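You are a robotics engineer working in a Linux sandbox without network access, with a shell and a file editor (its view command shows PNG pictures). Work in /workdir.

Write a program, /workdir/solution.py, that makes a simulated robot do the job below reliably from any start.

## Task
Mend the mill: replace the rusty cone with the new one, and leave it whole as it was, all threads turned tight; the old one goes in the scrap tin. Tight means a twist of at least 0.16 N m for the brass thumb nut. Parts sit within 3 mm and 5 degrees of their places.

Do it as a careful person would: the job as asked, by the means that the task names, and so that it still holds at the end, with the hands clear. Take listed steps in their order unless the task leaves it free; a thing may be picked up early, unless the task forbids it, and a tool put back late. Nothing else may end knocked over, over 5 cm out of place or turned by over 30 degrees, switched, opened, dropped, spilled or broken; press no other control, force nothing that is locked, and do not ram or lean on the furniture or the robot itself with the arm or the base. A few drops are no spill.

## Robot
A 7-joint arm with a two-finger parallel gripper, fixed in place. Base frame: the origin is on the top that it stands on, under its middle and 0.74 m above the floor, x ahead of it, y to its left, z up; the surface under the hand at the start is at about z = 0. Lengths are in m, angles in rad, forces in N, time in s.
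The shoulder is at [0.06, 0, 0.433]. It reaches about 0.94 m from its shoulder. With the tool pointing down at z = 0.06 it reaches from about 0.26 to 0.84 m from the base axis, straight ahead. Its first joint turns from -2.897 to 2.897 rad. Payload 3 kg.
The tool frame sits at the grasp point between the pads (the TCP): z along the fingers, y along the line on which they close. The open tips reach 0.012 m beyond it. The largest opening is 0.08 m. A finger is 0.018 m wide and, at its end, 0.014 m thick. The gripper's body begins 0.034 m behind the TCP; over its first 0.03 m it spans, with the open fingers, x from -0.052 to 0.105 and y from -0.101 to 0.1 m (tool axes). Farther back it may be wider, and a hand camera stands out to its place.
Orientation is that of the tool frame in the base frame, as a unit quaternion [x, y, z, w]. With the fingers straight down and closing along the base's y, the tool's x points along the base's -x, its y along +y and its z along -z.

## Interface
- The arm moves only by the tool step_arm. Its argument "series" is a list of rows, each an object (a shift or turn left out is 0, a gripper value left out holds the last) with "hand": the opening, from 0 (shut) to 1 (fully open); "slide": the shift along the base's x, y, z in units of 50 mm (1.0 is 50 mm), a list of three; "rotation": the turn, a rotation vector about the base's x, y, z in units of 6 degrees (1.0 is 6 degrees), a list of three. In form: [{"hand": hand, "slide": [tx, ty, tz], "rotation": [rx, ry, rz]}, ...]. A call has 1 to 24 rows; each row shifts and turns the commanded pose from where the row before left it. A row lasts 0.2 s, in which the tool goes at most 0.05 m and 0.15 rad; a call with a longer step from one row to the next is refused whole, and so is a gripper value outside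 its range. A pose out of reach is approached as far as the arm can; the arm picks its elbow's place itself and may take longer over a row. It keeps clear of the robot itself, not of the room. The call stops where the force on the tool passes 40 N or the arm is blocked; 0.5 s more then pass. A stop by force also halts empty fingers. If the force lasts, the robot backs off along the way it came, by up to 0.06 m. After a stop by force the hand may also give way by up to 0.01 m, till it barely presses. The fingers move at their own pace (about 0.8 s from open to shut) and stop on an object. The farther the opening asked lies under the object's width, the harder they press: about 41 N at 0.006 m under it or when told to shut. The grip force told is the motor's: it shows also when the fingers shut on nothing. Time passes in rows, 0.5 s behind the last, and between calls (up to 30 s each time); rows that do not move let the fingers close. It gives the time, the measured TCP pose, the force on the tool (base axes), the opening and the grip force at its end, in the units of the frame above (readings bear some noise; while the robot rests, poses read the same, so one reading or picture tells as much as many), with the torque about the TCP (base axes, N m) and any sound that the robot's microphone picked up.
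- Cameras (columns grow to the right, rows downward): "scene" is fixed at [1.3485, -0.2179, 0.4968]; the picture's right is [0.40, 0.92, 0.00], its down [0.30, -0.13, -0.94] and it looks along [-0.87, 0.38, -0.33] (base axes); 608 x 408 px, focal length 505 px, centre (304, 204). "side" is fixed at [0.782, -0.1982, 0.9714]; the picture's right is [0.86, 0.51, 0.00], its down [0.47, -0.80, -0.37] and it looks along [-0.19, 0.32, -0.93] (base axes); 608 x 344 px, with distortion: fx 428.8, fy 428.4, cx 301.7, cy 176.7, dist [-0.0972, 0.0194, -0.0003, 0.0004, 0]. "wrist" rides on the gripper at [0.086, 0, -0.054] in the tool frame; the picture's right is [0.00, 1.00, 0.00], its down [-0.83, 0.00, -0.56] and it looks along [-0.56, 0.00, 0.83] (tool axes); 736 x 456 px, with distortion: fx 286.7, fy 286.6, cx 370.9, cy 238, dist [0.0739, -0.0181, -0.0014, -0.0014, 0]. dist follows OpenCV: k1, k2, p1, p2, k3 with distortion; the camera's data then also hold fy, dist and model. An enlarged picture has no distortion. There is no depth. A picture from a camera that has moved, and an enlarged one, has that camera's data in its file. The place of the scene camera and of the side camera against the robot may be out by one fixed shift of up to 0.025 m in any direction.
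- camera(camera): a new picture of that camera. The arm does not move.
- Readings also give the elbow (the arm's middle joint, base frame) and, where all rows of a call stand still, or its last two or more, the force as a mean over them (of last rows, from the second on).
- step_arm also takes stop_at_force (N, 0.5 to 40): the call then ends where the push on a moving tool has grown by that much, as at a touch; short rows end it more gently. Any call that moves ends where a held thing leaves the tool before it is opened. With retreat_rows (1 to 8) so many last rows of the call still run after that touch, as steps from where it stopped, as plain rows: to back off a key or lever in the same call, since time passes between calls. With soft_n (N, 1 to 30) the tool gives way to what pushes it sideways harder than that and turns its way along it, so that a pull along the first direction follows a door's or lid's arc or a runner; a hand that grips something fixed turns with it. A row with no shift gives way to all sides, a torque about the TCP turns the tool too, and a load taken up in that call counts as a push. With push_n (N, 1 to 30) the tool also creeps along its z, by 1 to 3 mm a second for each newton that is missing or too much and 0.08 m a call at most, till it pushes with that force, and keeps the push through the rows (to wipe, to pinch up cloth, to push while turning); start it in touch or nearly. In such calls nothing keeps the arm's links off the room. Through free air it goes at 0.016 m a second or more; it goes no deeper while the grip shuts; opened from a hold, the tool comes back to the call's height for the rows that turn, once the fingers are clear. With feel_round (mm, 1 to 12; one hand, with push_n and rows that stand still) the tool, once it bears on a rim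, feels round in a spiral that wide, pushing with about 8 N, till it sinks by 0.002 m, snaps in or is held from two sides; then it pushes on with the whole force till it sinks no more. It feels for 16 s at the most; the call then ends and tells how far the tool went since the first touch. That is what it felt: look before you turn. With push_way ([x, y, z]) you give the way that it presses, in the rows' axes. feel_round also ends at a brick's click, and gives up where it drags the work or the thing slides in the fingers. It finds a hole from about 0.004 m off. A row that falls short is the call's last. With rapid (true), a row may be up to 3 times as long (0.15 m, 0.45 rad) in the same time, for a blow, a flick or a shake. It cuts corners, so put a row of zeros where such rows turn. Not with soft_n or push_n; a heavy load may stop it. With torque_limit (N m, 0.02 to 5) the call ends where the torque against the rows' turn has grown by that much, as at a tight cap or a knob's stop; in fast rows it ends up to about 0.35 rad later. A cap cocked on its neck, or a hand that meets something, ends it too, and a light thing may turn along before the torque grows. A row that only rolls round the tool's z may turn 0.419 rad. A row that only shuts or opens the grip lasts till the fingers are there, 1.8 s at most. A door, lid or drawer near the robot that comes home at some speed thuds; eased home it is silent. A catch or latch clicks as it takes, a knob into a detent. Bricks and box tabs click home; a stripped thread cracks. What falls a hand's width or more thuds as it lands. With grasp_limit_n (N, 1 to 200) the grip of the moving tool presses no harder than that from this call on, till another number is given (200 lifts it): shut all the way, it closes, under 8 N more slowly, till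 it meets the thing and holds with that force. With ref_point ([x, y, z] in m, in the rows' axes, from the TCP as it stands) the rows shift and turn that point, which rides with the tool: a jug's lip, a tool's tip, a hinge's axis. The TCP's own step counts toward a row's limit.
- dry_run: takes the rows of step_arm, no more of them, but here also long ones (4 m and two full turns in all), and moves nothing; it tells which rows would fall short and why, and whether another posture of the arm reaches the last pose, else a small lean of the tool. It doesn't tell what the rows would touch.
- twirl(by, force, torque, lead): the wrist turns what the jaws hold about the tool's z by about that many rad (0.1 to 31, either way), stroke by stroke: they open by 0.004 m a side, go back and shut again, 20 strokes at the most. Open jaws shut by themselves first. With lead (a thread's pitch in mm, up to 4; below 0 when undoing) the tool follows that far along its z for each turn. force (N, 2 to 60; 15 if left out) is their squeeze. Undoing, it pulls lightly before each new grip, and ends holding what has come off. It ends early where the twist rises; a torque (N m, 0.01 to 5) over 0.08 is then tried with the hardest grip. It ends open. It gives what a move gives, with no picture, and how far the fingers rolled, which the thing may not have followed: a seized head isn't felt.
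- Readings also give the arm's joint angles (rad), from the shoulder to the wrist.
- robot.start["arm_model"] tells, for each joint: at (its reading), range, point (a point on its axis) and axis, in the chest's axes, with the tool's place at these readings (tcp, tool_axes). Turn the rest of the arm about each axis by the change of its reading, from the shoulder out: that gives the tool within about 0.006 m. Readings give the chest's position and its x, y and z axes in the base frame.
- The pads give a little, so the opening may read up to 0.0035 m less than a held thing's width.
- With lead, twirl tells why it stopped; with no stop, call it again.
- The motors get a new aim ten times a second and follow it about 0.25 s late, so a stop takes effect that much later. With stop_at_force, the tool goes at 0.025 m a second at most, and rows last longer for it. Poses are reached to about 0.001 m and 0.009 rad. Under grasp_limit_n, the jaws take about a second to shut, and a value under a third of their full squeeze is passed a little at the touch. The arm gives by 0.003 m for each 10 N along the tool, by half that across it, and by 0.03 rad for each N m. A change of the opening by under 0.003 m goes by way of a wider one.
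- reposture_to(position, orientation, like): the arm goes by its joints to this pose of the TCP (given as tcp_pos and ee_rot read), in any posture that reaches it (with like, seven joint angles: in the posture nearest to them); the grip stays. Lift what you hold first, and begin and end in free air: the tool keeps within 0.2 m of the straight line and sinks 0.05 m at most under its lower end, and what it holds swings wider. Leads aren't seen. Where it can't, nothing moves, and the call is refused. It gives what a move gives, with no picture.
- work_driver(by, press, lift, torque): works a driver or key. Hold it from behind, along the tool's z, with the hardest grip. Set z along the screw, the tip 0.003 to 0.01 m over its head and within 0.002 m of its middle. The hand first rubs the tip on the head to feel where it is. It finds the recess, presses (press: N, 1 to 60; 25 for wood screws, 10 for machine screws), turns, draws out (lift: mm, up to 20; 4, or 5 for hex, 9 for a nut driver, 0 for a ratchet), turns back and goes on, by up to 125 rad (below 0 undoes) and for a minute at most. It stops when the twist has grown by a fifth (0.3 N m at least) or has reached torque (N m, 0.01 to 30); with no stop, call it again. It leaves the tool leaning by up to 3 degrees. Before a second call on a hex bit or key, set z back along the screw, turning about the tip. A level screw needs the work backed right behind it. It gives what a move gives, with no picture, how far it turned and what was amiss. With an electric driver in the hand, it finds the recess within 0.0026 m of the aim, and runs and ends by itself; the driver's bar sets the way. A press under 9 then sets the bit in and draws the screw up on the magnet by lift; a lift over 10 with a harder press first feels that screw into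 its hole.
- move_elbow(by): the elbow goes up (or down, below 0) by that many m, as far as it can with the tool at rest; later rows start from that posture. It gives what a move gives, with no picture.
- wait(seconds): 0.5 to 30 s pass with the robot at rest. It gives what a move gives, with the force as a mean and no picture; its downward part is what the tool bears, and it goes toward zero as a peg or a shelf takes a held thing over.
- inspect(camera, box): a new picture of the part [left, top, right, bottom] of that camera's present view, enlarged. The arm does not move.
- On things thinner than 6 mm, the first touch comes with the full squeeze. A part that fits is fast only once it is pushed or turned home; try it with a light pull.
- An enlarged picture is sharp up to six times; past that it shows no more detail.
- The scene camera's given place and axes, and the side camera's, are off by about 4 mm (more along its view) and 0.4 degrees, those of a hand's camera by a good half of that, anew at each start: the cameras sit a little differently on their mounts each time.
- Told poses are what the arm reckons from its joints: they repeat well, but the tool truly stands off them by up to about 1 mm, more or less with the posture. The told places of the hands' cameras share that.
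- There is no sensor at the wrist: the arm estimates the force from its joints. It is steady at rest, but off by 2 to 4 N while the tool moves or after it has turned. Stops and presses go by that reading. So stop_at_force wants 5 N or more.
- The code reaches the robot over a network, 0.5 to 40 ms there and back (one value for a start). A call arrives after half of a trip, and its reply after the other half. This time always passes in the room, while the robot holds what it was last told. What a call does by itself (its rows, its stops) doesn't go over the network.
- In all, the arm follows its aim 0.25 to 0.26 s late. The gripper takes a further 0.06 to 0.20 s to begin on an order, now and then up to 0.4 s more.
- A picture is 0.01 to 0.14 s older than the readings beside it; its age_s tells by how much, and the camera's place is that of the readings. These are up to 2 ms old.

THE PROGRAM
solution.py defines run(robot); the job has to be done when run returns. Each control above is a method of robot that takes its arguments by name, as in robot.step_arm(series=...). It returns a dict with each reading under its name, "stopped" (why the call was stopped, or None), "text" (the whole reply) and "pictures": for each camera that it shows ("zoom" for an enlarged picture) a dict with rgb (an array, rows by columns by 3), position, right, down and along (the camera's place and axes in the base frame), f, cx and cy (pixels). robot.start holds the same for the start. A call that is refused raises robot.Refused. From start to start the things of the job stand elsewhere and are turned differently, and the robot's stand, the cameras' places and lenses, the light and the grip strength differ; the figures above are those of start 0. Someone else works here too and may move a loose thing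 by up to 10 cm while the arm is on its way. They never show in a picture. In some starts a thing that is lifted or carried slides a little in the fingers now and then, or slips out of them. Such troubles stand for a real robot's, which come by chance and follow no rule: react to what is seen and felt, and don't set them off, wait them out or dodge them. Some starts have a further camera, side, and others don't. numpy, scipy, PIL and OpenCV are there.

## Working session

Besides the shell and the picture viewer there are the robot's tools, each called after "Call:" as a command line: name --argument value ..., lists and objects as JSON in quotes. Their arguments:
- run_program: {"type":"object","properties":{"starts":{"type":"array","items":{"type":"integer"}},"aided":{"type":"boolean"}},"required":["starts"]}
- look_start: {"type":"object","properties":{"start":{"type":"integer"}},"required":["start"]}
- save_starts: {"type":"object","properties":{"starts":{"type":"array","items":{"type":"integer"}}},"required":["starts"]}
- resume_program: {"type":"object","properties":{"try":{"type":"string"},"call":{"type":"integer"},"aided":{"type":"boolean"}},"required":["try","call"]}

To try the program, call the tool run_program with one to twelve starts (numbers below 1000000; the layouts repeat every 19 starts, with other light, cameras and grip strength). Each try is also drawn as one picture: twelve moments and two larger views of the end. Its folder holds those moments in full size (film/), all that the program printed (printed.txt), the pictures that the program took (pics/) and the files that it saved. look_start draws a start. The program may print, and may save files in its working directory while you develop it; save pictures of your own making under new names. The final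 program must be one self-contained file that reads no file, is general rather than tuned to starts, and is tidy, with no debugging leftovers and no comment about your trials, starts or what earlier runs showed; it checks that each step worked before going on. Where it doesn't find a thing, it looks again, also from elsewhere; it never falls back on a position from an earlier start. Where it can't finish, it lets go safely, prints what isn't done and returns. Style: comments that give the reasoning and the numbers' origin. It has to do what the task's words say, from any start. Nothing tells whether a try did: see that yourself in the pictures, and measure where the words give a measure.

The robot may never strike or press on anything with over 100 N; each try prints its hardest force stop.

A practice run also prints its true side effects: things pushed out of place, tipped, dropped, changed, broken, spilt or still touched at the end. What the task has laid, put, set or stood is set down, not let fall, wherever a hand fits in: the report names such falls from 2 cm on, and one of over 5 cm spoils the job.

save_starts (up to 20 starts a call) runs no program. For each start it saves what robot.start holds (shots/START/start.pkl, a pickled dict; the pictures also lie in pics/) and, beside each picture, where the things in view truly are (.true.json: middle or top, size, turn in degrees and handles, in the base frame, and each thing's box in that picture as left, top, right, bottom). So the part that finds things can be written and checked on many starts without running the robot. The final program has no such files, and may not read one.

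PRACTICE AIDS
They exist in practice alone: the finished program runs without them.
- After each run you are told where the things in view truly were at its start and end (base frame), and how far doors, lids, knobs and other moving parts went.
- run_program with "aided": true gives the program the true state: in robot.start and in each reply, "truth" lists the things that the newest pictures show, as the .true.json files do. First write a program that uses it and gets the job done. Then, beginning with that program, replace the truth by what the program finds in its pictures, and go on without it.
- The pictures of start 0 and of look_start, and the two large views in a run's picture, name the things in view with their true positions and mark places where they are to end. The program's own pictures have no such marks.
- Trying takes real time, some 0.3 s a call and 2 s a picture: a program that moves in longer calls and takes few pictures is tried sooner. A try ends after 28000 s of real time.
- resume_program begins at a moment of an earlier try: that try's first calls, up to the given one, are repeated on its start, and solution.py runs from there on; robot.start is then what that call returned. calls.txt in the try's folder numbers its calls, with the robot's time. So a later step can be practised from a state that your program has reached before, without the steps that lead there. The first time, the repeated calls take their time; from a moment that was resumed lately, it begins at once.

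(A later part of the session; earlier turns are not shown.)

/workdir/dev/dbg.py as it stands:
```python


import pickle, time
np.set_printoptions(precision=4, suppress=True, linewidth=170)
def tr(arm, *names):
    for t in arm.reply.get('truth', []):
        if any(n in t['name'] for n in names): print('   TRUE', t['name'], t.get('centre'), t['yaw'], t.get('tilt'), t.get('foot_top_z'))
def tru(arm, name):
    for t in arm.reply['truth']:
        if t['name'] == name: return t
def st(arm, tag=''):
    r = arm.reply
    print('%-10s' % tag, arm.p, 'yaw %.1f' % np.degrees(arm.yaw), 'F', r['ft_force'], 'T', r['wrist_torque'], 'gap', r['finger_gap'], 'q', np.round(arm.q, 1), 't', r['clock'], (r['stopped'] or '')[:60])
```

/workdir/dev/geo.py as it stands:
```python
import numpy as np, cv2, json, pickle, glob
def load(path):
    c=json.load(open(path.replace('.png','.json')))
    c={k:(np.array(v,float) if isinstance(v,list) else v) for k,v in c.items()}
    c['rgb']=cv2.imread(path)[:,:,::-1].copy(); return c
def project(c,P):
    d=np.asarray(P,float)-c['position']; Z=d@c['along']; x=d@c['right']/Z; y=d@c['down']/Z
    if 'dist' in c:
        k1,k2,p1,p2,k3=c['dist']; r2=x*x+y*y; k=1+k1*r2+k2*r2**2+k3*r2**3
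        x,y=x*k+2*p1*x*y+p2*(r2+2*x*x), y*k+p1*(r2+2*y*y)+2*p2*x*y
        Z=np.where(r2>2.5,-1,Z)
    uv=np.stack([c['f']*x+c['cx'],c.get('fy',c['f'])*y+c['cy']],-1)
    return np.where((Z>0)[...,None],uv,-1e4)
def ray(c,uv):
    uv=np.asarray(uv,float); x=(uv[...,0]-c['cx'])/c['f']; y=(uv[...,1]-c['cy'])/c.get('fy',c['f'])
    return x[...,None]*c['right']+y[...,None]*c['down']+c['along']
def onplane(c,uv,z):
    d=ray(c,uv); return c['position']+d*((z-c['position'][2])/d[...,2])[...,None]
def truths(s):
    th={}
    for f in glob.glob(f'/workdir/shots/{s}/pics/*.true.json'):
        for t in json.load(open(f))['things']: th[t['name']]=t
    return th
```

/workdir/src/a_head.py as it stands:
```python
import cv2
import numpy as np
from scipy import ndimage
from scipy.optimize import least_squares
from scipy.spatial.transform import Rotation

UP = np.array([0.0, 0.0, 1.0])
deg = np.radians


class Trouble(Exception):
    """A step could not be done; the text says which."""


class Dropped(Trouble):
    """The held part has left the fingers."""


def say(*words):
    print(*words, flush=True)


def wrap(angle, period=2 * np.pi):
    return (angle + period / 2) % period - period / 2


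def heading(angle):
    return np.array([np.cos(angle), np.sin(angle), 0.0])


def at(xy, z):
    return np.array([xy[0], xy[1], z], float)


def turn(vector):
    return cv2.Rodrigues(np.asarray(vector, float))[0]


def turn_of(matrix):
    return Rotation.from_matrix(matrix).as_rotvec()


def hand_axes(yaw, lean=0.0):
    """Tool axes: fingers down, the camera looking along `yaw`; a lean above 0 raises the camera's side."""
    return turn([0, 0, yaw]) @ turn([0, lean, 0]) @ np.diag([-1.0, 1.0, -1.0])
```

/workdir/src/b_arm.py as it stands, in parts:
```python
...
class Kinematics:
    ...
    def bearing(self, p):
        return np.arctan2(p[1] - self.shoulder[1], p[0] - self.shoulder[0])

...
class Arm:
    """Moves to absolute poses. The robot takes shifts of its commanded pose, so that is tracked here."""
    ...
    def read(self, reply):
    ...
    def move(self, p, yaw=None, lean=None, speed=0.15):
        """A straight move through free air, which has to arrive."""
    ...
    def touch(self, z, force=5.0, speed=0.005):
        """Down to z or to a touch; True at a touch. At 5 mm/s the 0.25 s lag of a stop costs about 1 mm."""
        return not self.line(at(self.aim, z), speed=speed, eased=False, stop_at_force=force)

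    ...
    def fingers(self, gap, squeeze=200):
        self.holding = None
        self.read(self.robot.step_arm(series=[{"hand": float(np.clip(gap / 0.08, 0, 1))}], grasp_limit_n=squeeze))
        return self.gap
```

```bash
cd /workdir && head -72 runs/015_start1/printed.txt | cut -c1-300
```

```text
start      [0.5001 0.1199 0.1877] yaw -39.0 F [1.5, 2.9, -0.5] T [-0.54, -0.37, -0.11] gap 0.0444 q [ 0.6  0.2 -0.3  2.5  0.2  0.4  0.8] t 464.1 the twist at the wrist rose to the torque asked for
{'name': 'brass thumb nut', 'centre': [0.5, 0.12, 0.182], 'size': [0.029, 0.029, 0.016], 'yaw': 2.0, 'tilt': 0, 'foot_top_z': [0.174, 0.19]}
grip yaw -39.0 q7 0.792 Tz -0.11 gap 0.0293 nut 2.0 None []
undo yaw -37.6 q7 0.770 Tz -0.29 gap 0.0293 nut 2.0 None []
undo yaw -35.9 q7 0.742 Tz -0.28 gap 0.0291 nut 2.0 None []
undo yaw -34.6 q7 0.723 Tz -0.33 gap 0.029 nut 2.0 None []
undo yaw -32.8 q7 0.695 Tz -0.27 gap 0.029 nut 2.0 None []
undo yaw -31.3 q7 0.670 Tz -0.28 gap 0.0286 nut 2.0 None []
undo yaw -29.9 q7 0.648 Tz -0.31 gap 0.0286 nut 2.0 None []
undo yaw -28.8 q7 0.630 Tz -0.46 gap 0.0286 nut 2.0 None []
undo yaw -27.4 q7 0.607 Tz -0.5 gap 0.0286 nut 3.0 None []
undo yaw -25.5 q7 0.578 Tz -0.43 gap 0.0286 nut 5.0 None []
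undo yaw -24.2 q7 0.560 Tz -0.35 gap 0.0286 nut 6.0 None []
undo yaw -22.8 q7 0.536 Tz -0.35 gap 0.0286 nut 7.0 None []
undo yaw -21.2 q7 0.510 Tz -0.33 gap 0.0286 nut 9.0 None []
undo yaw -19.5 q7 0.482 Tz -0.27 gap 0.0286 nut 11.0 None []
undo yaw -18.1 q7 0.463 Tz -0.23 gap 0.0286 nut 12.0 None []
undo yaw -16.4 q7 0.436 Tz -0.25 gap 0.0286 nut 14.0 None []
undo yaw -14.9 q7 0.410 Tz -0.28 gap 0.0286 nut 15.0 None []
undo yaw -13.6 q7 0.389 Tz -0.2 gap 0.0286 nut 17.0 None []
undo yaw -12.0 q7 0.363 Tz -0.14 gap 0.0286 nut 18.0 None []
undo yaw -10.6 q7 0.340 Tz -0.15 gap 0.0286 nut 20.0 None []
undo yaw -8.9 q7 0.314 Tz -0.15 gap 0.0286 nut 21.0 None []
do yaw -10.1 q7 0.333 Tz -0.07 gap 0.0286 nut 20.0 None []
do yaw -11.5 q7 0.356 Tz -0.01 gap 0.0286 nut 19.0 None []
do yaw -12.7 q7 0.379 Tz -0.01 gap 0.0286 nut 17.0 None []
do yaw -14.4 q7 0.403 Tz 0.03 gap 0.0286 nut 16.0 None []
do yaw -15.9 q7 0.426 Tz -0.05 gap 0.0286 nut 14.0 None []
do yaw -17.2 q7 0.450 Tz -0.05 gap 0.0286 nut 13.0 None []
do yaw -19.1 q7 0.478 Tz 0.03 gap 0.0286 nut 11.0 None []
do yaw -20.4 q7 0.499 Tz 0.06 gap 0.0286 nut 10.0 None []
do yaw -21.6 q7 0.520 Tz 0.06 gap 0.0286 nut 8.0 None []
do yaw -23.4 q7 0.548 Tz 0.04 gap 0.0286 nut 7.0 None []
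do yaw -24.6 q7 0.567 Tz 0.05 gap 0.0286 nut 5.0 None []
do yaw -26.1 q7 0.592 Tz 0.11 gap 0.0286 nut 4.0 None []
do yaw -27.7 q7 0.616 Tz 0.12 gap 0.0286 nut 2.0 None []
do yaw -29.2 q7 0.642 Tz 0.11 gap 0.0286 nut 1.0 None []
do yaw -30.6 q7 0.663 Tz 0.04 gap 0.0286 nut 0.0 None []
do yaw -32.3 q7 0.691 Tz 0.14 gap 0.0286 nut -2.0 None []
do yaw -33.7 q7 0.712 Tz 0.07 gap 0.0286 nut -4.0 None []
do yaw -35.2 q7 0.735 Tz 0.06 gap 0.0286 nut -5.0 None []
do yaw -36.4 q7 0.756 Tz 0.37 gap 0.0286 nut -5.0 None []
do yaw -37.6 q7 0.775 Tz 0.43 gap 0.0286 nut -5.0 None []
do yaw -39.3 q7 0.799 Tz 0.41 gap 0.029 nut -5.0 None []
do yaw -40.7 q7 0.826 Tz 0.35 gap 0.029 nut -5.0 None []
do yaw -42.3 q7 0.852 Tz 0.34 gap 0.0291 nut -5.0 None []
do yaw -43.9 q7 0.878 Tz 0.26 gap 0.0293 nut -5.0 None []
do yaw -45.4 q7 0.901 Tz 0.26 gap 0.0293 nut -5.0 None []
do yaw -47.0 q7 0.927 Tz 0.16 gap 0.0293 nut -5.0 None []
do yaw -48.7 q7 0.953 Tz 0.15 gap 0.0293 nut -5.0 None []
do yaw -50.3 q7 0.977 Tz 0.16 gap 0.0293 nut -5.0 None []
do yaw -51.7 q7 1.002 Tz 0.06 gap 0.0293 nut -5.0 None []
do yaw -53.2 q7 1.025 Tz -0.05 gap 0.0293 nut -5.0 None []
do yaw -54.8 q7 1.051 Tz -0.01 gap 0.0293 nut -5.0 None []
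do yaw -56.5 q7 1.077 Tz 0.01 gap 0.0291 nut -5.0 None []
do yaw -57.9 q7 1.100 Tz -0.05 gap 0.029 nut -5.0 None []
do yaw -59.3 q7 1.124 Tz -0.03 gap 0.029 nut -5.0 None []
do yaw -61.0 q7 1.148 Tz -0.1 gap 0.0288 nut -5.0 None []
do yaw -62.7 q7 1.176 Tz -0.06 gap 0.0286 nut -5.0 None []
do yaw -63.9 q7 1.196 Tz 0.13 gap 0.0286 nut -5.0 None []
do yaw -65.0 q7 1.215 Tz 0.21 gap 0.0286 nut -5.0 None []
do yaw -66.4 q7 1.236 Tz 0.4 gap 0.0286 nut -5.0 None []
do yaw -67.7 q7 1.258 Tz 0.49 gap 0.0286 nut -5.0 None []
do yaw -69.2 q7 1.281 Tz 0.38 gap 0.0288 nut -5.0 None []
do yaw -70.8 q7 1.304 Tz 0.32 gap 0.029 nut -5.0 None []
do yaw -72.3 q7 1.330 Tz 0.27 gap 0.0291 nut -5.0 None []
do yaw -73.8 q7 1.353 Tz 0.23 gap 0.0293 nut -5.0 None []
do yaw -75.3 q7 1.377 Tz 0.11 gap 0.0293 nut -5.0 None []
do yaw -76.8 q7 1.401 Tz 0.08 gap 0.0293 nut -5.0 None []
do yaw -78.7 q7 1.431 Tz 0.09 gap 0.0293 nut -5.0 None []
do yaw -80.3 q7 1.457 Tz 0.04 gap 0.0293 nut -5.0 None []
do yaw -81.8 q7 1.478 Tz 0.03 gap 0.0293 nut -5.0 None []
```

```bash
cd /workdir && for r in 003 005 006 007 008 009 010 011; do echo $r $(ls runs/${r}_start2/pics/*.png | xargs -n1 basename | tr '\n' ' '); done; cat mont.py; cat ortho.py
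```

```text
003 000_scene.png 000_side.png 000_wrist.png 007_wrist.png 008_zoom.png 009_zoom.png 012_zoom.png 013_zoom.png 018_zoom.png
005 000_scene.png 000_side.png 000_wrist.png 067_zoom.png 068_zoom.png
006 068_wrist.png 069_scene.png 078_zoom.png 079_zoom.png 082_zoom.png 087_zoom.png 088_zoom.png 096_zoom.png
007 102_wrist.png 103_zoom.png 104_scene.png 105_zoom.png 109_zoom.png 110_zoom.png 118_zoom.png 123_zoom.png 125_zoom.png 126_zoom.png
008 130_wrist.png 131_scene.png 132_zoom.png 136_wrist.png 137_zoom.png 140_zoom.png 142_wrist.png 143_zoom.png 144_zoom.png
009 151_wrist.png 157_wrist.png 159_wrist.png 160_scene.png 161_zoom.png 162_wrist.png 163_zoom.png 172_zoom.png 173_zoom.png 179_zoom.png
010 188_wrist.png 189_zoom.png 202_wrist.png
011 000_scene.png 000_side.png 000_wrist.png 002_zoom.png 005_zoom.png
import sys
from PIL import Image, ImageDraw
def mont(files,out,cols=3,size=None,label=True):
    ims=[Image.open(f).convert('RGB') for f in files]
    if size is None: size=ims[0].size
    W=Image.new('RGB',(size[0]*min(cols,len(ims)),size[1]*((len(ims)+cols-1)//cols)))
    for i,im in enumerate(ims):
        im=im.resize(size,Image.LANCZOS)
        if label: ImageDraw.Draw(im).text((3,3),'/'.join(files[i].split('/')[-3::2]),fill=(255,0,0))
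        W.paste(im,(size[0]*(i%cols),size[1]*(i//cols)))
    W.save(out)
if __name__=='__main__':
    out=sys.argv[1]; cols=int(sys.argv[2]); w=int(sys.argv[3]); files=sys.argv[4:]
    s=Image.open(files[0]).size
    mont(files,out,cols,(w,int(w*s[1]/s[0])))
import sys; sys.path.insert(0,'dev')
from geo import *
tiles=[]
for s in range(19):
    th=truths(s); m=np.array(th['brass hopper']['centre'][:2]); a=np.radians(th['brass hopper']['yaw'])
    R=np.array([[np.cos(a),-np.sin(a)],[np.sin(a),np.cos(a)]])
    xs=np.arange(-0.65,0.55,0.0027); ys=np.arange(0.5,-0.35,-0.0027)
    X,Y=np.meshgrid(xs,ys); P=np.dstack([np.dstack([X,Y])@R.T+m,0*X])
    c=load(f'shots/{s}/pics/000_side.png'); uv=project(c,P).astype(np.float32)
    im=cv2.remap(c['rgb'],uv[...,0],uv[...,1],cv2.INTER_LINEAR)
    def px(p): return (int((p[0]+0.65)/0.0027),int((0.5-p[1])/0.0027))
    b=R.T@(-m); cv2.circle(im,px(b),3,(255,0,0),-1)
    for r in (0.3,0.75): cv2.circle(im,px(b),int(r/0.0027),(255,0,0),1)
    for g in np.arange(-0.6,0.6,0.1):
        for h in np.arange(-0.3,0.5,0.1): cv2.circle(im,px((g,h)),1,(0,0,255) if abs(g)+abs(h)>1e-6 else (0,255,0),-1)
    cv2.putText(im,str(s),(5,20),0,0.7,(255,255,0),2); tiles.append(im)
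    rel=lambda n,k='centre': np.round(R.T@(np.array(th[n][k][:2])-m),3) if n in th else None
    print(s,'base',b.round(3),'cone',rel('new cone'),'tin',rel('scrap','top'),'leaf',rel('poppy mill leaflet'),'r_cone %.2f r_tin %.2f'%(np.hypot(*th['new cone']['centre'][:2]),np.hypot(*th['scrap']['top'][:2])))
tiles.append(0*tiles[0])
cv2.imwrite('m.png',np.vstack([np.hstack(tiles[i:i+4]) for i in range(0,20,4)])[:,:,::-1])
```

View /workdir/m_scene0.png

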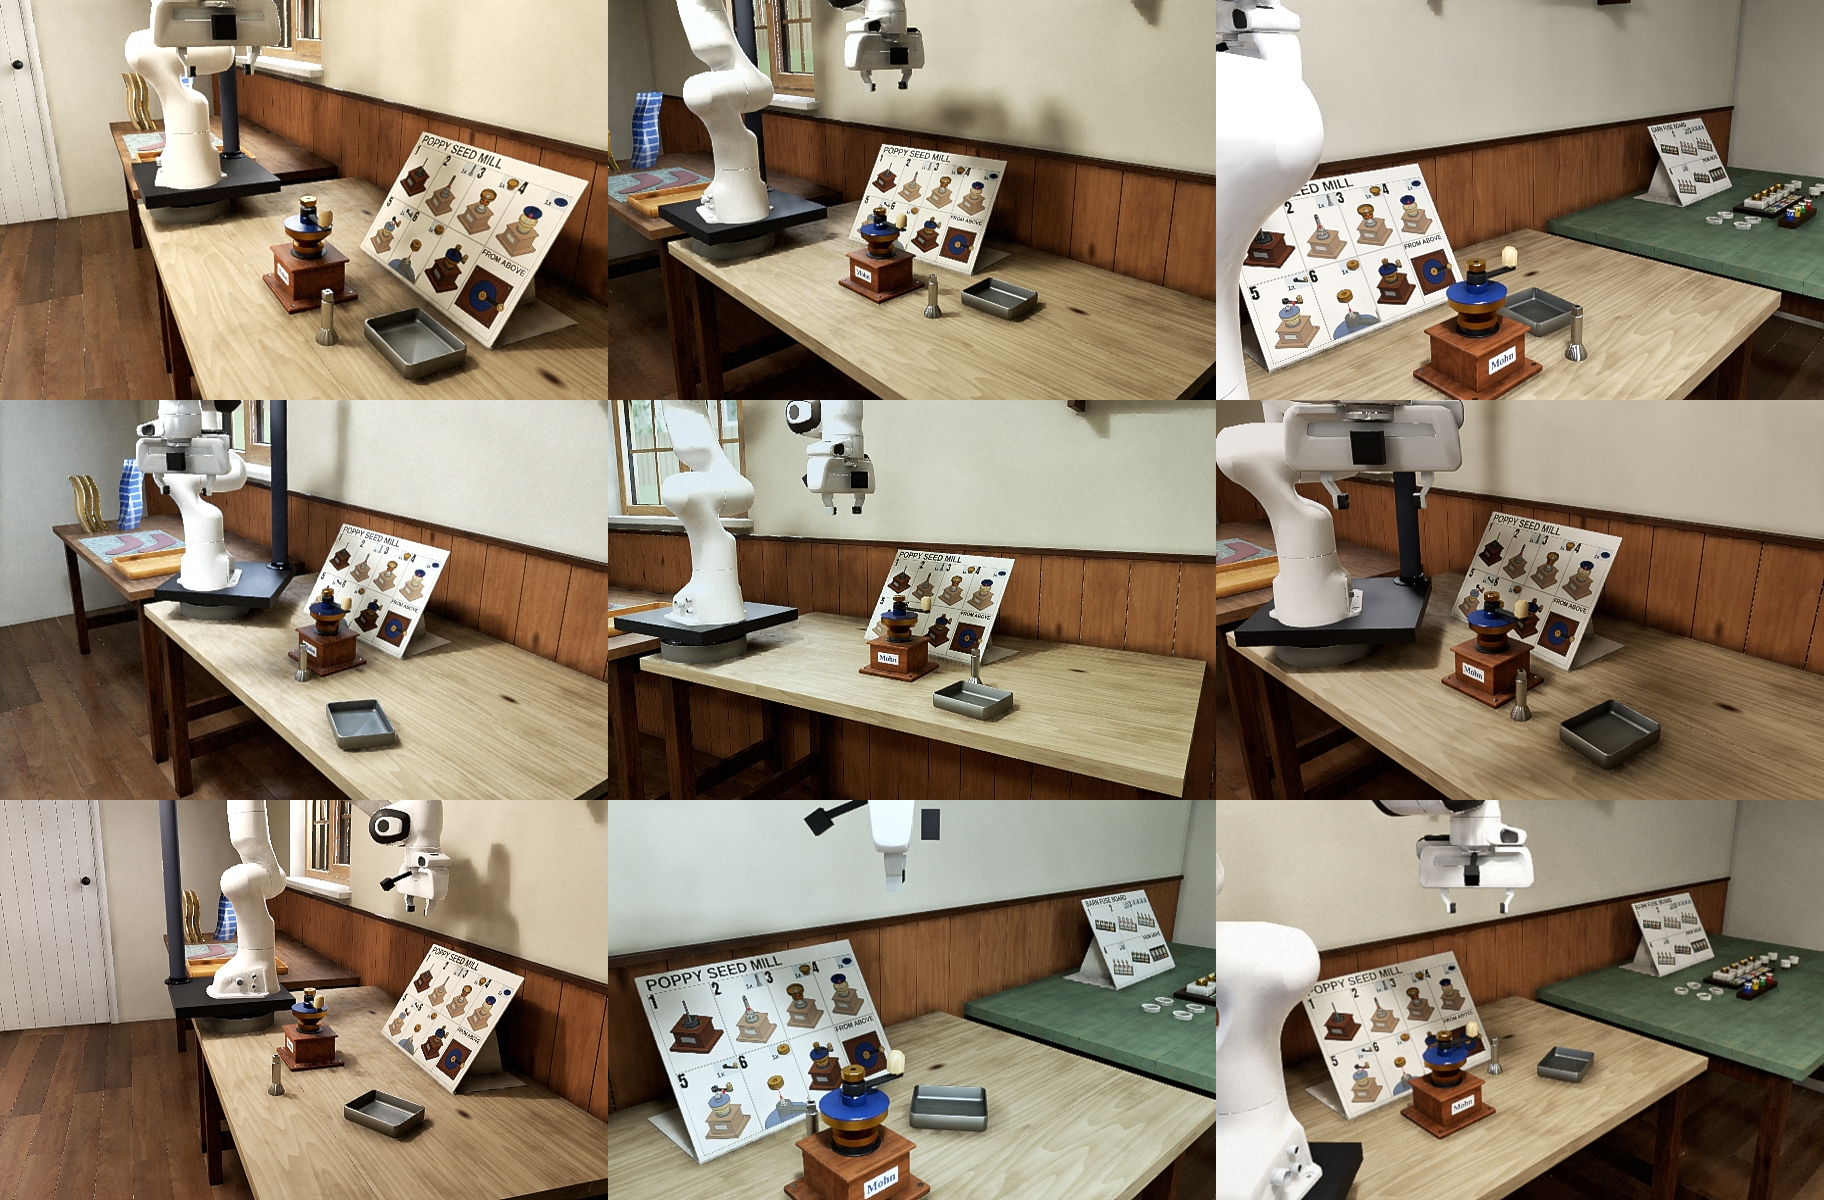

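```bash
cd /workdir && python3 mont.py m.png 3 600 runs/003_start2/pics/007_wrist.png runs/003_start2/pics/008_zoom.png runs/003_start2/pics/012_zoom.png runs/006_start2/pics/068_wrist.png runs/006_start2/pics/078_zoom.png runs/006_start2/pics/087_zoom.png runs/007_start2/pics/102_wrist.png runs/007_start2/pics/109_zoom.png runs/007_start2/pics/125_zoom.png runs/008_start2/pics/130_wrist.png runs/008_start2/pics/136_wrist.png runs/008_start2/pics/143_zoom.png
```

```text
(no output)
```

View /workdir/m.png

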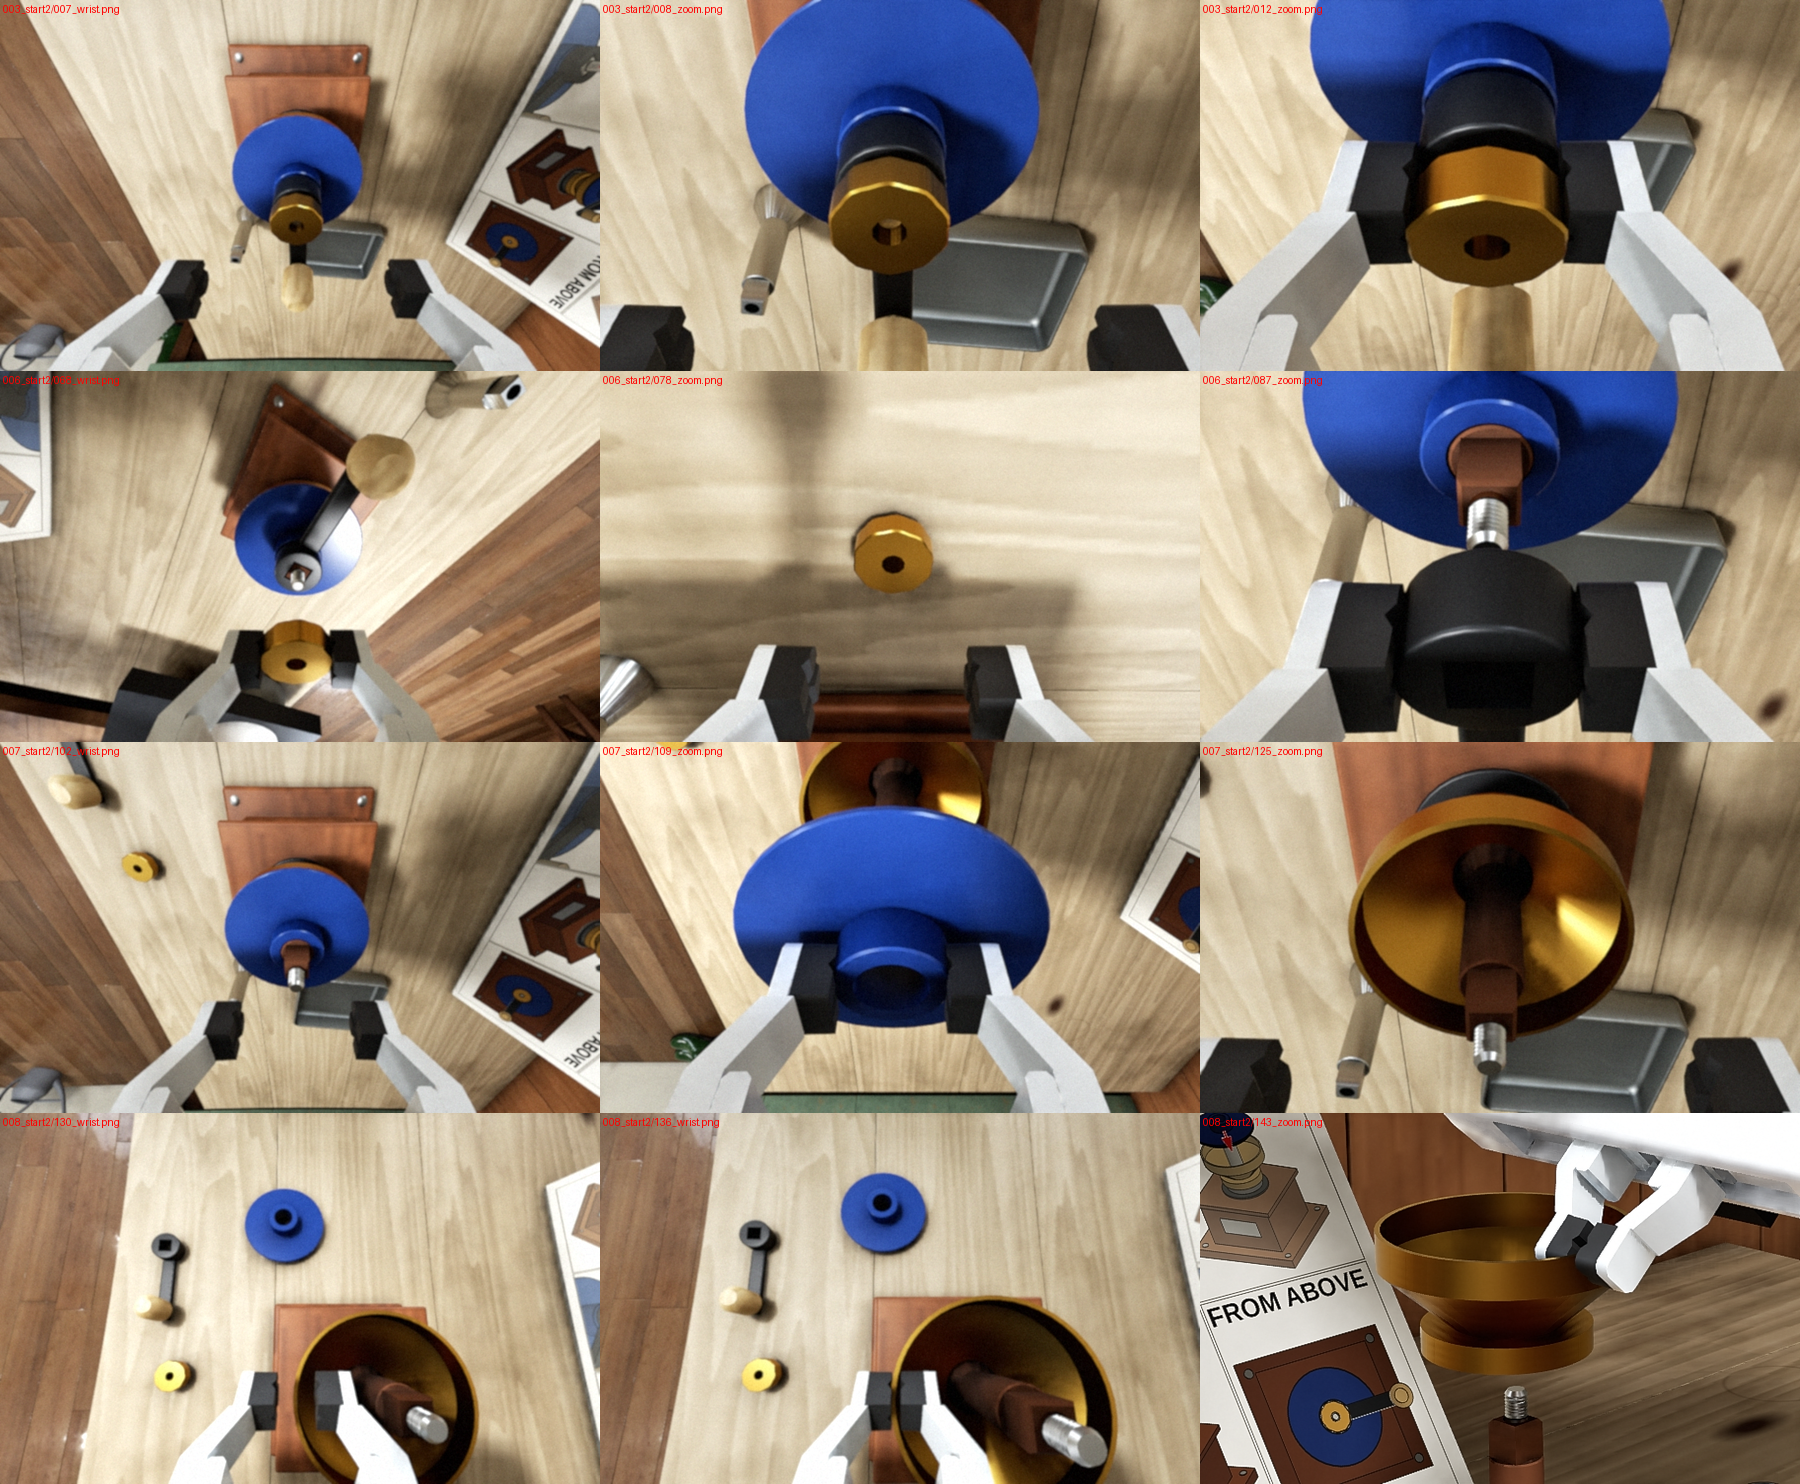

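```bash
cd /workdir && cat > /tmp/a.py <<'EOF'
import sys; sys.path.insert(0,'dev')
from geo import *
np.set_printoptions(precision=3,suppress=True,linewidth=200)
for s in range(19):
    th=truths(s); st=pickle.load(open(f'shots/{s}/start.pkl','rb'))
    m=np.array(th['brass hopper']['centre'][:2]); a=np.radians(th['brass hopper']['yaw'])
    R=np.array([[np.cos(a),-np.sin(a)],[np.sin(a),np.cos(a)]])
    rel=lambda p: R.T@(np.array(p[:2])-m)
    L=th['poppy mill leaflet']
    print(s,'tcp',np.array(st['tcp_pos']),'rel',rel(st['tcp_pos']),'mill',m,th['brass hopper']['yaw'],'base',rel([0,0]),'cone',rel(th['new cone']['centre']),'tin',rel(th['scrap']['top']),'leaf',rel(L['centre']),L['yaw']-th['brass hopper']['yaw'], 'q7 %.2f'%st['joint angles'][6])
print(L, th['scrap'], th.get('scrap tin'))
EOF
python3 /tmp/a.py
```

```text
Traceback (most recent call last):
  File "/tmp/a.py", line 9, in <module>
    L=th['poppy mill leaflet']
      ~~^^^^^^^^^^^^^^^^^^^^^^
KeyError: 'poppy mill leaflet'
```

```bash
cd /workdir && sed -i "s/L=th\['poppy mill leaflet'\]/L=th.get('poppy mill leaflet',{'centre':[9,9],'yaw':0})/" /tmp/a.py && python3 /tmp/a.py
```

```text
0 tcp [ 0.522 -0.024  0.427] rel [-0.028 -0.144] mill [0.55 0.12] 0.0 base [-0.55 -0.12] cone [ 0.165 -0.039] tin [0.242 0.073] leaf [8.45 8.88] 0.0 q7 -0.04
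1 tcp [0.468 0.173 0.462] rel [-0.032  0.053] mill [0.5  0.12] 0.0 base [-0.5  -0.12] cone [ 0.186 -0.016] tin [0.248 0.121] leaf [-0.117  0.26 ] 8.0 q7 0.39
2 tcp [0.297 0.334 0.408] rel [-0.203  0.214] mill [0.5  0.12] 0.0 base [-0.5  -0.12] cone [ 0.148 -0.08 ] tin [0.211 0.059] leaf [-0.004  0.34 ] -1.0 q7 0.94
3 tcp [0.431 0.111 0.442] rel [-0.116 -0.296] mill [0.304 0.403] 45.0 base [-0.5  -0.07] cone [ 0.051 -0.106] tin [ 0.294 -0.134] leaf [12.228 -0.07 ] -45.0 q7 0.31
4 tcp [ 0.485 -0.004  0.4  ] rel [-0.065 -0.124] mill [0.55 0.12] 0.0 base [-0.55 -0.12] cone [ 0.209 -0.02 ] tin [ 0.254 -0.135] leaf [8.45 8.88] 0.0 q7 -0.01
5 tcp [0.448 0.231 0.404] rel [ 0.08  -0.274] mill [0.198 0.368] 45.0 base [-0.4  -0.12] cone [ 0.119 -0.052] tin [ 0.272 -0.012] leaf [12.328 -0.12 ] -45.0 q7 0.53
6 tcp [ 0.416 -0.339  0.382] rel [-0.011  0.296] mill [ 0.12 -0.35] -90.0 base [-0.35 -0.12] cone [ 0.171 -0.13 ] tin [0.355 0.048] leaf [0.088 0.346] -2.0 q7 -0.76
7 tcp [0.287 0.456 0.43 ] rel [ 0.076 -0.001] mill [0.233 0.403] 45.0 base [-0.45 -0.12] cone [0.012 0.121] tin [0.25  0.061] leaf [12.278 -0.12 ] -45.0 q7 1.10
8 tcp [ 0.372 -0.311  0.455] rel [ 0.033 -0.077] mill [ 0.403 -0.233] -45.0 base [-0.45 -0.12] cone [0.206 0.081] tin [ 0.338 -0.037] leaf [-0.45  12.608] 45.0 q7 -0.54
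9 tcp [ 0.458 -0.255  0.455] rel [-0.093 -0.375] mill [0.55 0.12] 0.0 base [-0.55 -0.12] cone [ 0.139 -0.038] tin [ 0.285 -0.064] leaf [8.45 8.88] 0.0 q7 -0.41
10 tcp [ 0.201 -0.392  0.382] rel [ 0.019 -0.205] mill [ 0.332 -0.233] -45.0 base [-0.4  -0.07] cone [0.047 0.093] tin [ 0.212 -0.017] leaf [-0.4   12.658] 45.0 q7 -1.23
11 tcp [ 0.452 -0.177  0.412] rel [ 0.002 -0.297] mill [0.45 0.12] 0.0 base [-0.45 -0.12] cone [-0.018 -0.109] tin [ 0.248 -0.113] leaf [8.55 8.88] 0.0 q7 -0.34
12 tcp [0.266 0.355 0.46 ] rel [-0.061  0.193] mill [0.445 0.262] 45.0 base [-0.5    0.129] cone [0.164 0.089] tin [ 0.227 -0.064] leaf [0.045 0.267] 7.0 q7 1.03
13 tcp [0.439 0.206 0.382] rel [ 0.056 -0.285] mill [0.198 0.368] 45.0 base [-0.4  -0.12] cone [ 0.059 -0.151] tin [ 0.191 -0.001] leaf [12.328 -0.12 ] -45.0 q7 0.49
14 tcp [0.189 0.343 0.428] rel [-0.124  0.038] mill [0.304 0.403] 45.0 base [-0.5  -0.07] cone [0.149 0.033] tin [0.297 0.017] leaf [12.228 -0.07 ] -45.0 q7 1.20
15 tcp [0.137 0.408 0.457] rel [-0.114  0.222] mill [0.375 0.332] 45.0 base [-0.5   0.03] cone [ 0.05  -0.144] tin [ 0.211 -0.033] leaf [-0.112  0.276] -16.0 q7 1.38
16 tcp [0.19  0.478 0.453] rel [-0.028  0.235] mill [0.375 0.332] 45.0 base [-0.5   0.03] cone [0.19  0.115] tin [ 0.243 -0.006] leaf [0.122 0.296] 11.0 q7 1.30
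17 tcp [0.403 0.272 0.396] rel [-0.073 -0.162] mill [0.339 0.438] 45.0 base [-0.549 -0.07 ] cone [ 0.149 -0.071] tin [0.327 0.07 ] leaf [12.179 -0.07 ] -45.0 q7 0.66
18 tcp [-0.078  0.479  0.422] rel [-0.217  0.274] mill [0.269 0.438] 45.0 base [-0.5  -0.12] cone [0.132 0.063] tin [ 0.251 -0.047] leaf [0.047 0.218] 7.0 q7 1.70
{'name': 'poppy mill leaflet', 'centre': [0.148, 0.626, 0.133], 'size': [0.42, 0.193, 0.265], 'yaw': 52.0, 'tilt': 0, 'foot_top_z': [0.0, 0.265], 'box': [106, 182, 288, 326]} {'name': 'scrap', 'top': [0.48, 0.582, 0.004], 'size': [0.124, 0.104], 'yaw': 36.0} None
```

```bash
cd /workdir && python3 mont.py m.png 3 600 runs/009_start2/pics/151_wrist.png runs/009_start2/pics/157_wrist.png runs/009_start2/pics/159_wrist.png runs/009_start2/pics/161_zoom.png runs/009_start2/pics/162_wrist.png runs/009_start2/pics/163_zoom.png runs/009_start2/pics/172_zoom.png runs/009_start2/pics/173_zoom.png runs/009_start2/pics/179_zoom.png runs/010_start2/pics/188_wrist.png runs/010_start2/pics/189_zoom.png runs/010_start2/pics/202_wrist.png
```

```text
(no output)
```

View /workdir/m.png

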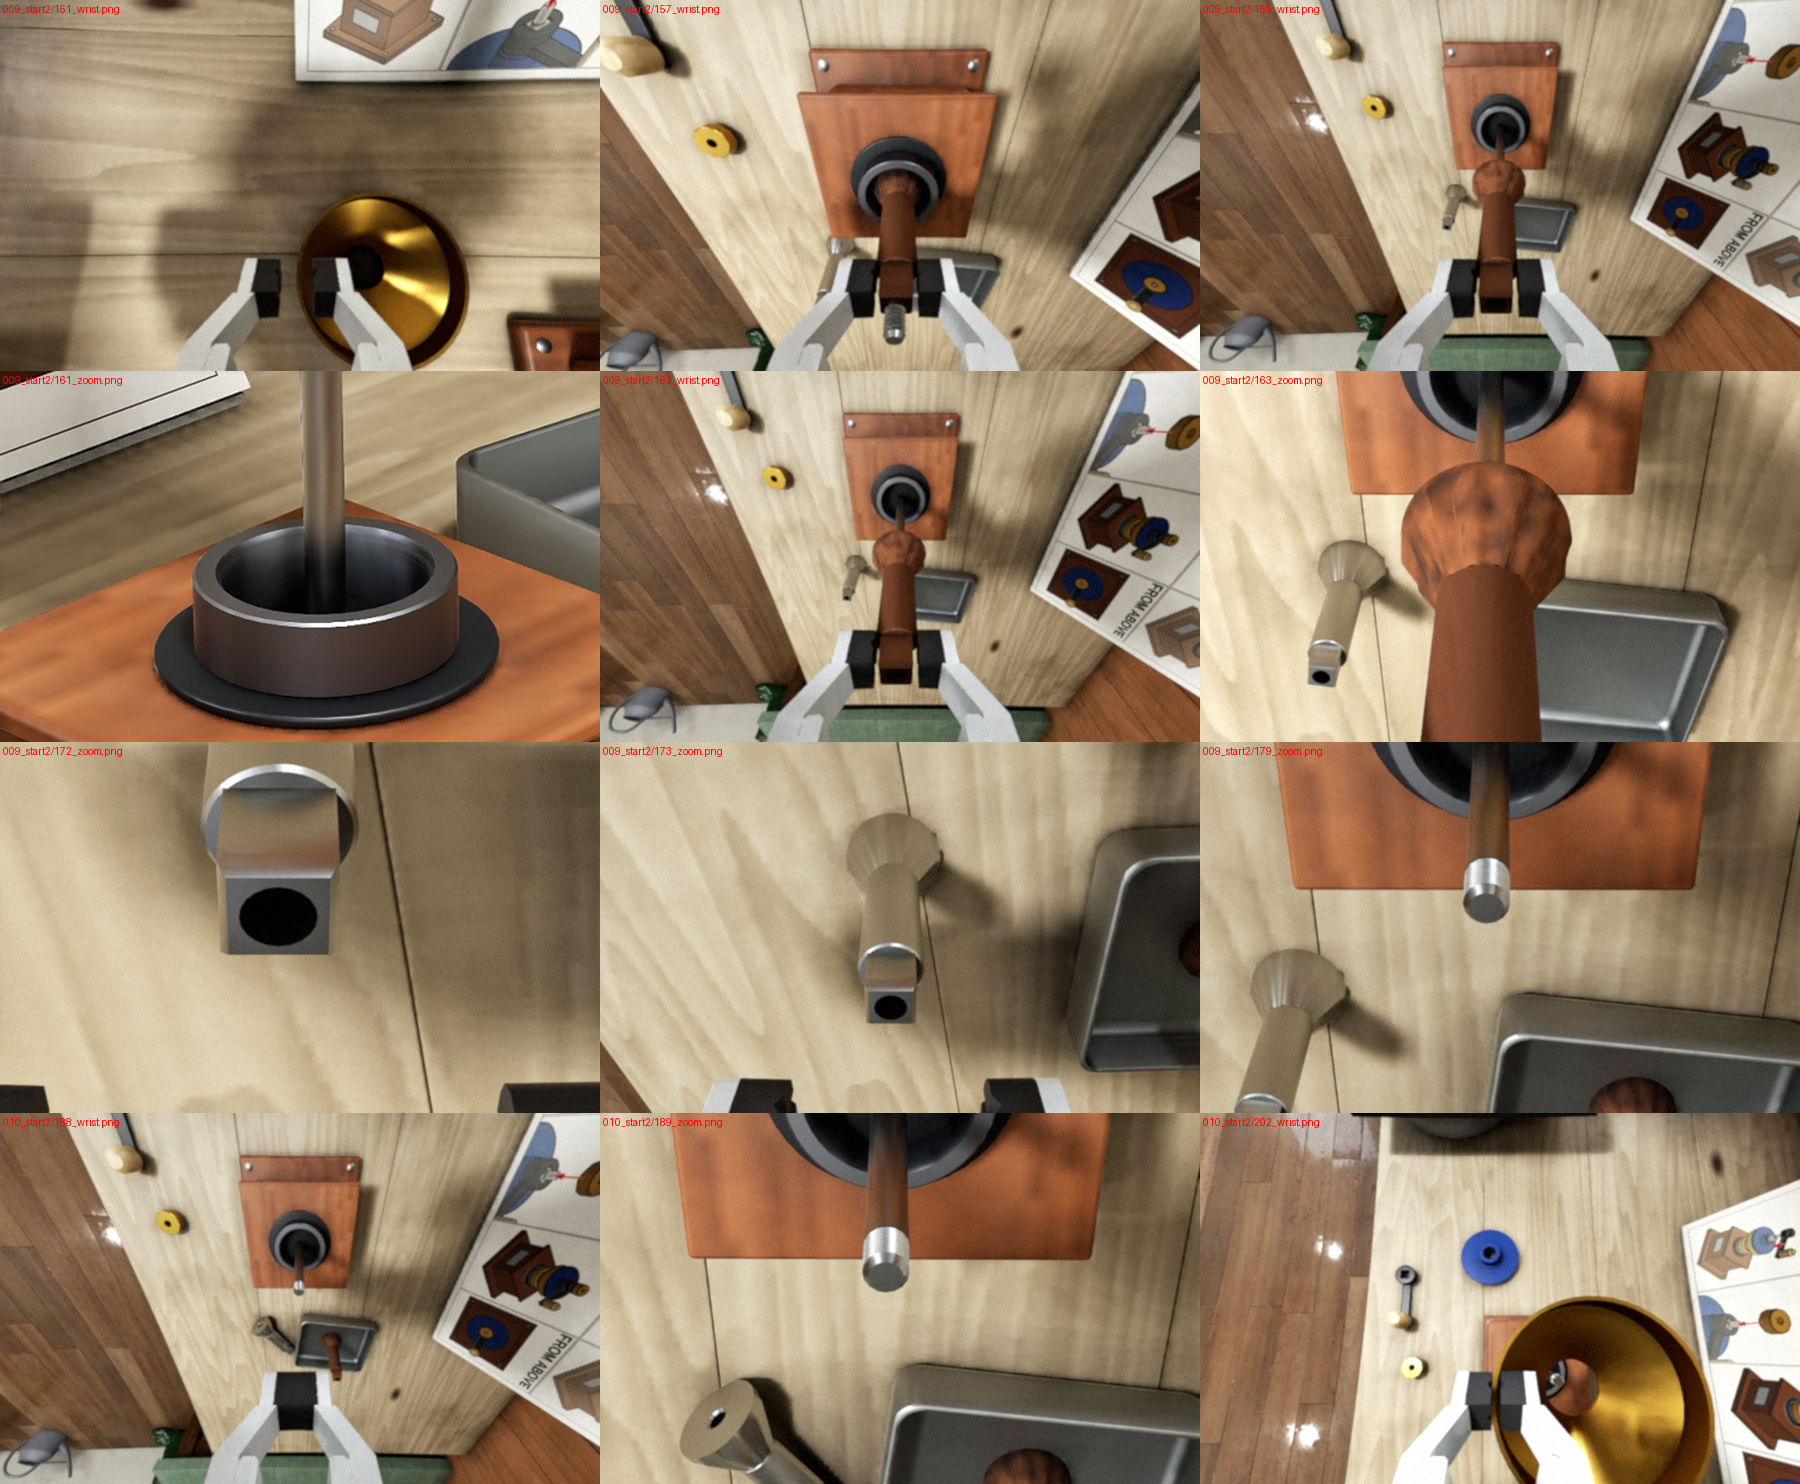

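```bash
cd /workdir && cat > src/c_picture.py <<'EOF'


# ---------------------------------------------------------------------------------------------
# Pictures
# ---------------------------------------------------------------------------------------------

class Picture:
    """A picture with its camera's data."""

    def __init__(self, data):
        self.rgb = np.asarray(data["rgb"])[:, :, :3].astype(np.float32)
        self.position = np.array(data["position"], float)
        self.axes = np.array([data["right"], data["down"], data["along"]], float).T
        self.focal = np.array([data["f"], data.get("fy", data["f"])], float)
        self.centre = np.array([data["cx"], data["cy"]], float)
        self.dist = np.array(data.get("dist", np.zeros(5)), float)
        self.size = np.array(self.rgb.shape[1::-1])

    def pixel(self, points):
        """Where points of the room show; far outside the picture for those the lens can't see."""
        local = (np.asarray(points, float) - self.position) @ self.axes
        depth = np.maximum(local[..., 2], 1e-6)
        x, y = np.clip(local[..., 0] / depth, -9, 9), np.clip(local[..., 1] / depth, -9, 9)
        k1, k2, p1, p2, k3 = self.dist
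        r2 = x * x + y * y
        k = 1 + r2 * (k1 + r2 * (k2 + r2 * k3))
        bent = np.stack([x * k + 2 * p1 * x * y + p2 * (r2 + 2 * x * x),
                         y * k + 2 * p2 * x * y + p1 * (r2 + 2 * y * y)], -1)
        return np.where((r2 < 2.5)[..., None], bent * self.focal + self.centre, -1e4)
EOF
cat >> dev/dbg.py <<'EOF'
_old_read = Arm.read
_seen = {}
def _read(self, reply):
    _old_read(self, reply)
    for t in reply.get('truth', []):
        if 'centre' not in t: continue
        c = np.array(t['centre']); n = t['name']; yaw = t['yaw']; tilt = t.get('tilt', 0)
        held = bool(self.holding) and str(getattr(self.holding, 'name', self.holding)) in n and (n != 'rusty cone' or 'rusty' in str(getattr(self.holding, 'name', self.holding)))
        if held:
            c = self.R.T @ (c - self.p); yaw = np.degrees(wrap(deg(yaw) - np.arctan2(-self.R[0, 1], self.R[1, 1])))
        old = _seen.get(n)
        if old is None or old[0] != held:
            _seen[n] = (held, c, yaw, tilt)
            if old is not None: print('   #', n, 'HELD' if held else 'free', np.round(c, 4), 'yaw %.0f tilt %s' % (yaw, tilt), 't', reply['clock'])
        elif np.linalg.norm(c - old[1]) > 0.0022 or (abs(wrap(deg(yaw - old[2]))) > deg(4) and 'nut' not in n) or abs(tilt - old[3]) > 3:
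            print('   #', n, 'SLID' if held else 'MOVED', np.round(c, 4), 'by', np.round(c - old[1], 4), 'yaw %.0f tilt %s' % (yaw, tilt), 't', reply['clock'], 'tcp', self.p, 'gap', self.gap)
            _seen[n] = (held, c, yaw, tilt)
    return reply
Arm.read = _read
EOF
cat > dev/e14.py <<'EOF'
def run(robot):
    a=Arm(robot); t0=time.time()
    def pic(tag):
        r=robot.camera(camera='wrist'); a.read(r); print('PIC',tag,a.p,r['ee_rot']); return Picture(r['pictures']['wrist'])
    def zoom(P,rad,tag):
        W=np.array([736,456]); c=a.R.T@(np.array(P)-a.p)-[0.086,0,-0.054]
        x,y,z=c[1],-0.83*c[0]-0.56*c[2],-0.56*c[0]+0.83*c[2]
        u=np.array([371,238])+287*np.array([x,y])/z; h=max(38,287*rad/z); half=np.array([h*736/456,h]); u=np.clip(u,half,W-half)
        r=robot.inspect(camera='wrist',box=[int(round(v)) for v in np.r_[u-half,u+half]]); a.read(r); print('PIC',tag,a.p,r['ee_rot'])
    b=a.kin.bearing(a.p)
    for q7 in (1.3,-0.8,-2.9):
        a.move(a.aim,b-q7); pic('start')
    a.read(robot.camera(camera='scene'))
    T={t['name']:t for t in robot.start['truth']+a.reply['truth']}
    M=at(T['brass hopper']['centre'],0); Y=deg(T['brass hopper']['yaw']); b=a.kin.bearing(M)
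    for q7 in (-2.9,-0.8,1.3):
        a.move(at(M,0.42),b-q7); pic('survey')
        T.update({t['name']:t for t in a.reply['truth']})
    for q7 in (1.3,-0.8,-2.9):
        a.move(at(M,0.31),b-q7); zoom(at(M,0.15),0.06,'cal')
    for q7 in (-2.9,-0.8,1.3):
        a.move(at(M,0.225),b-q7); zoom(at(M,0.16),0.055,'cal')
    a.move(at(M,0.3)); pic('mid')
    T.update({t['name']:t for t in a.reply['truth']})
    for k in range(2):
        C=at(T['new cone']['centre'],0); cy=deg(T['new cone']['yaw'])
        a.move(at(C,0.26)); pic('cone'); T.update({t['name']:t for t in a.reply['truth']})
        C=at(T['new cone']['centre'],0); cy=deg(T['new cone']['yaw'])
        if T['new cone']['tilt']>10: break
        if np.linalg.norm((C-M)[:2])<0.15: print('cone near mill'); zoom(at(C,0.07),0.04,'cone'); break
        # palm across the line to the mill
        want=np.arctan2(*(M-C)[1::-1]); y=want+wrap(cy-want,np.pi/2); b=a.kin.bearing(C); y=b+0.8+wrap(y-b-0.8)
        if abs(y-b-0.8)>2.1: y=b+0.8+wrap(y+np.pi-b-0.8)
        a.move(at(C,0.26),y); zoom(at(C,0.07),0.04,'cone'); a.fingers(0.03)
        a.move(at(C,0.12)); zoom(at(C,0.09),0.015,'cone')
        C=at(tru(a,'new cone')['centre'],0)
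        a.move(at(C,0.088),speed=0.03); a.fingers(0); a.holding='new cone'; zoom(at(C,0.06),0.04,'held')
        try:
            a.move(at(C,0.3),speed=0.08); zoom(a.p-UP*0.03,0.04,'held'); a.move(at(M,0.3)); a.move(at(M,0.3),a.kin.bearing(M)); a.move(at(C,0.3),y); zoom(a.p-UP*0.03,0.04,'held')
            a.move(at(C,0.108),speed=0.1); a.touch(0.08); st(a,'put'); a.fingers(0.03); a.move(at(C,0.26))
        except Dropped:
            st(a,'DROP'); print(a.reply['text'][-300:]); a.move(at(a.p,0.3)); pic('drop'); T.update({t['name']:t for t in a.reply['truth']})
    print('real',time.time()-t0)
EOF
cat src/a_head.py src/b_arm.py src/c_picture.py dev/dbg.py dev/e14.py > solution.py
```

```text
(no output)
```

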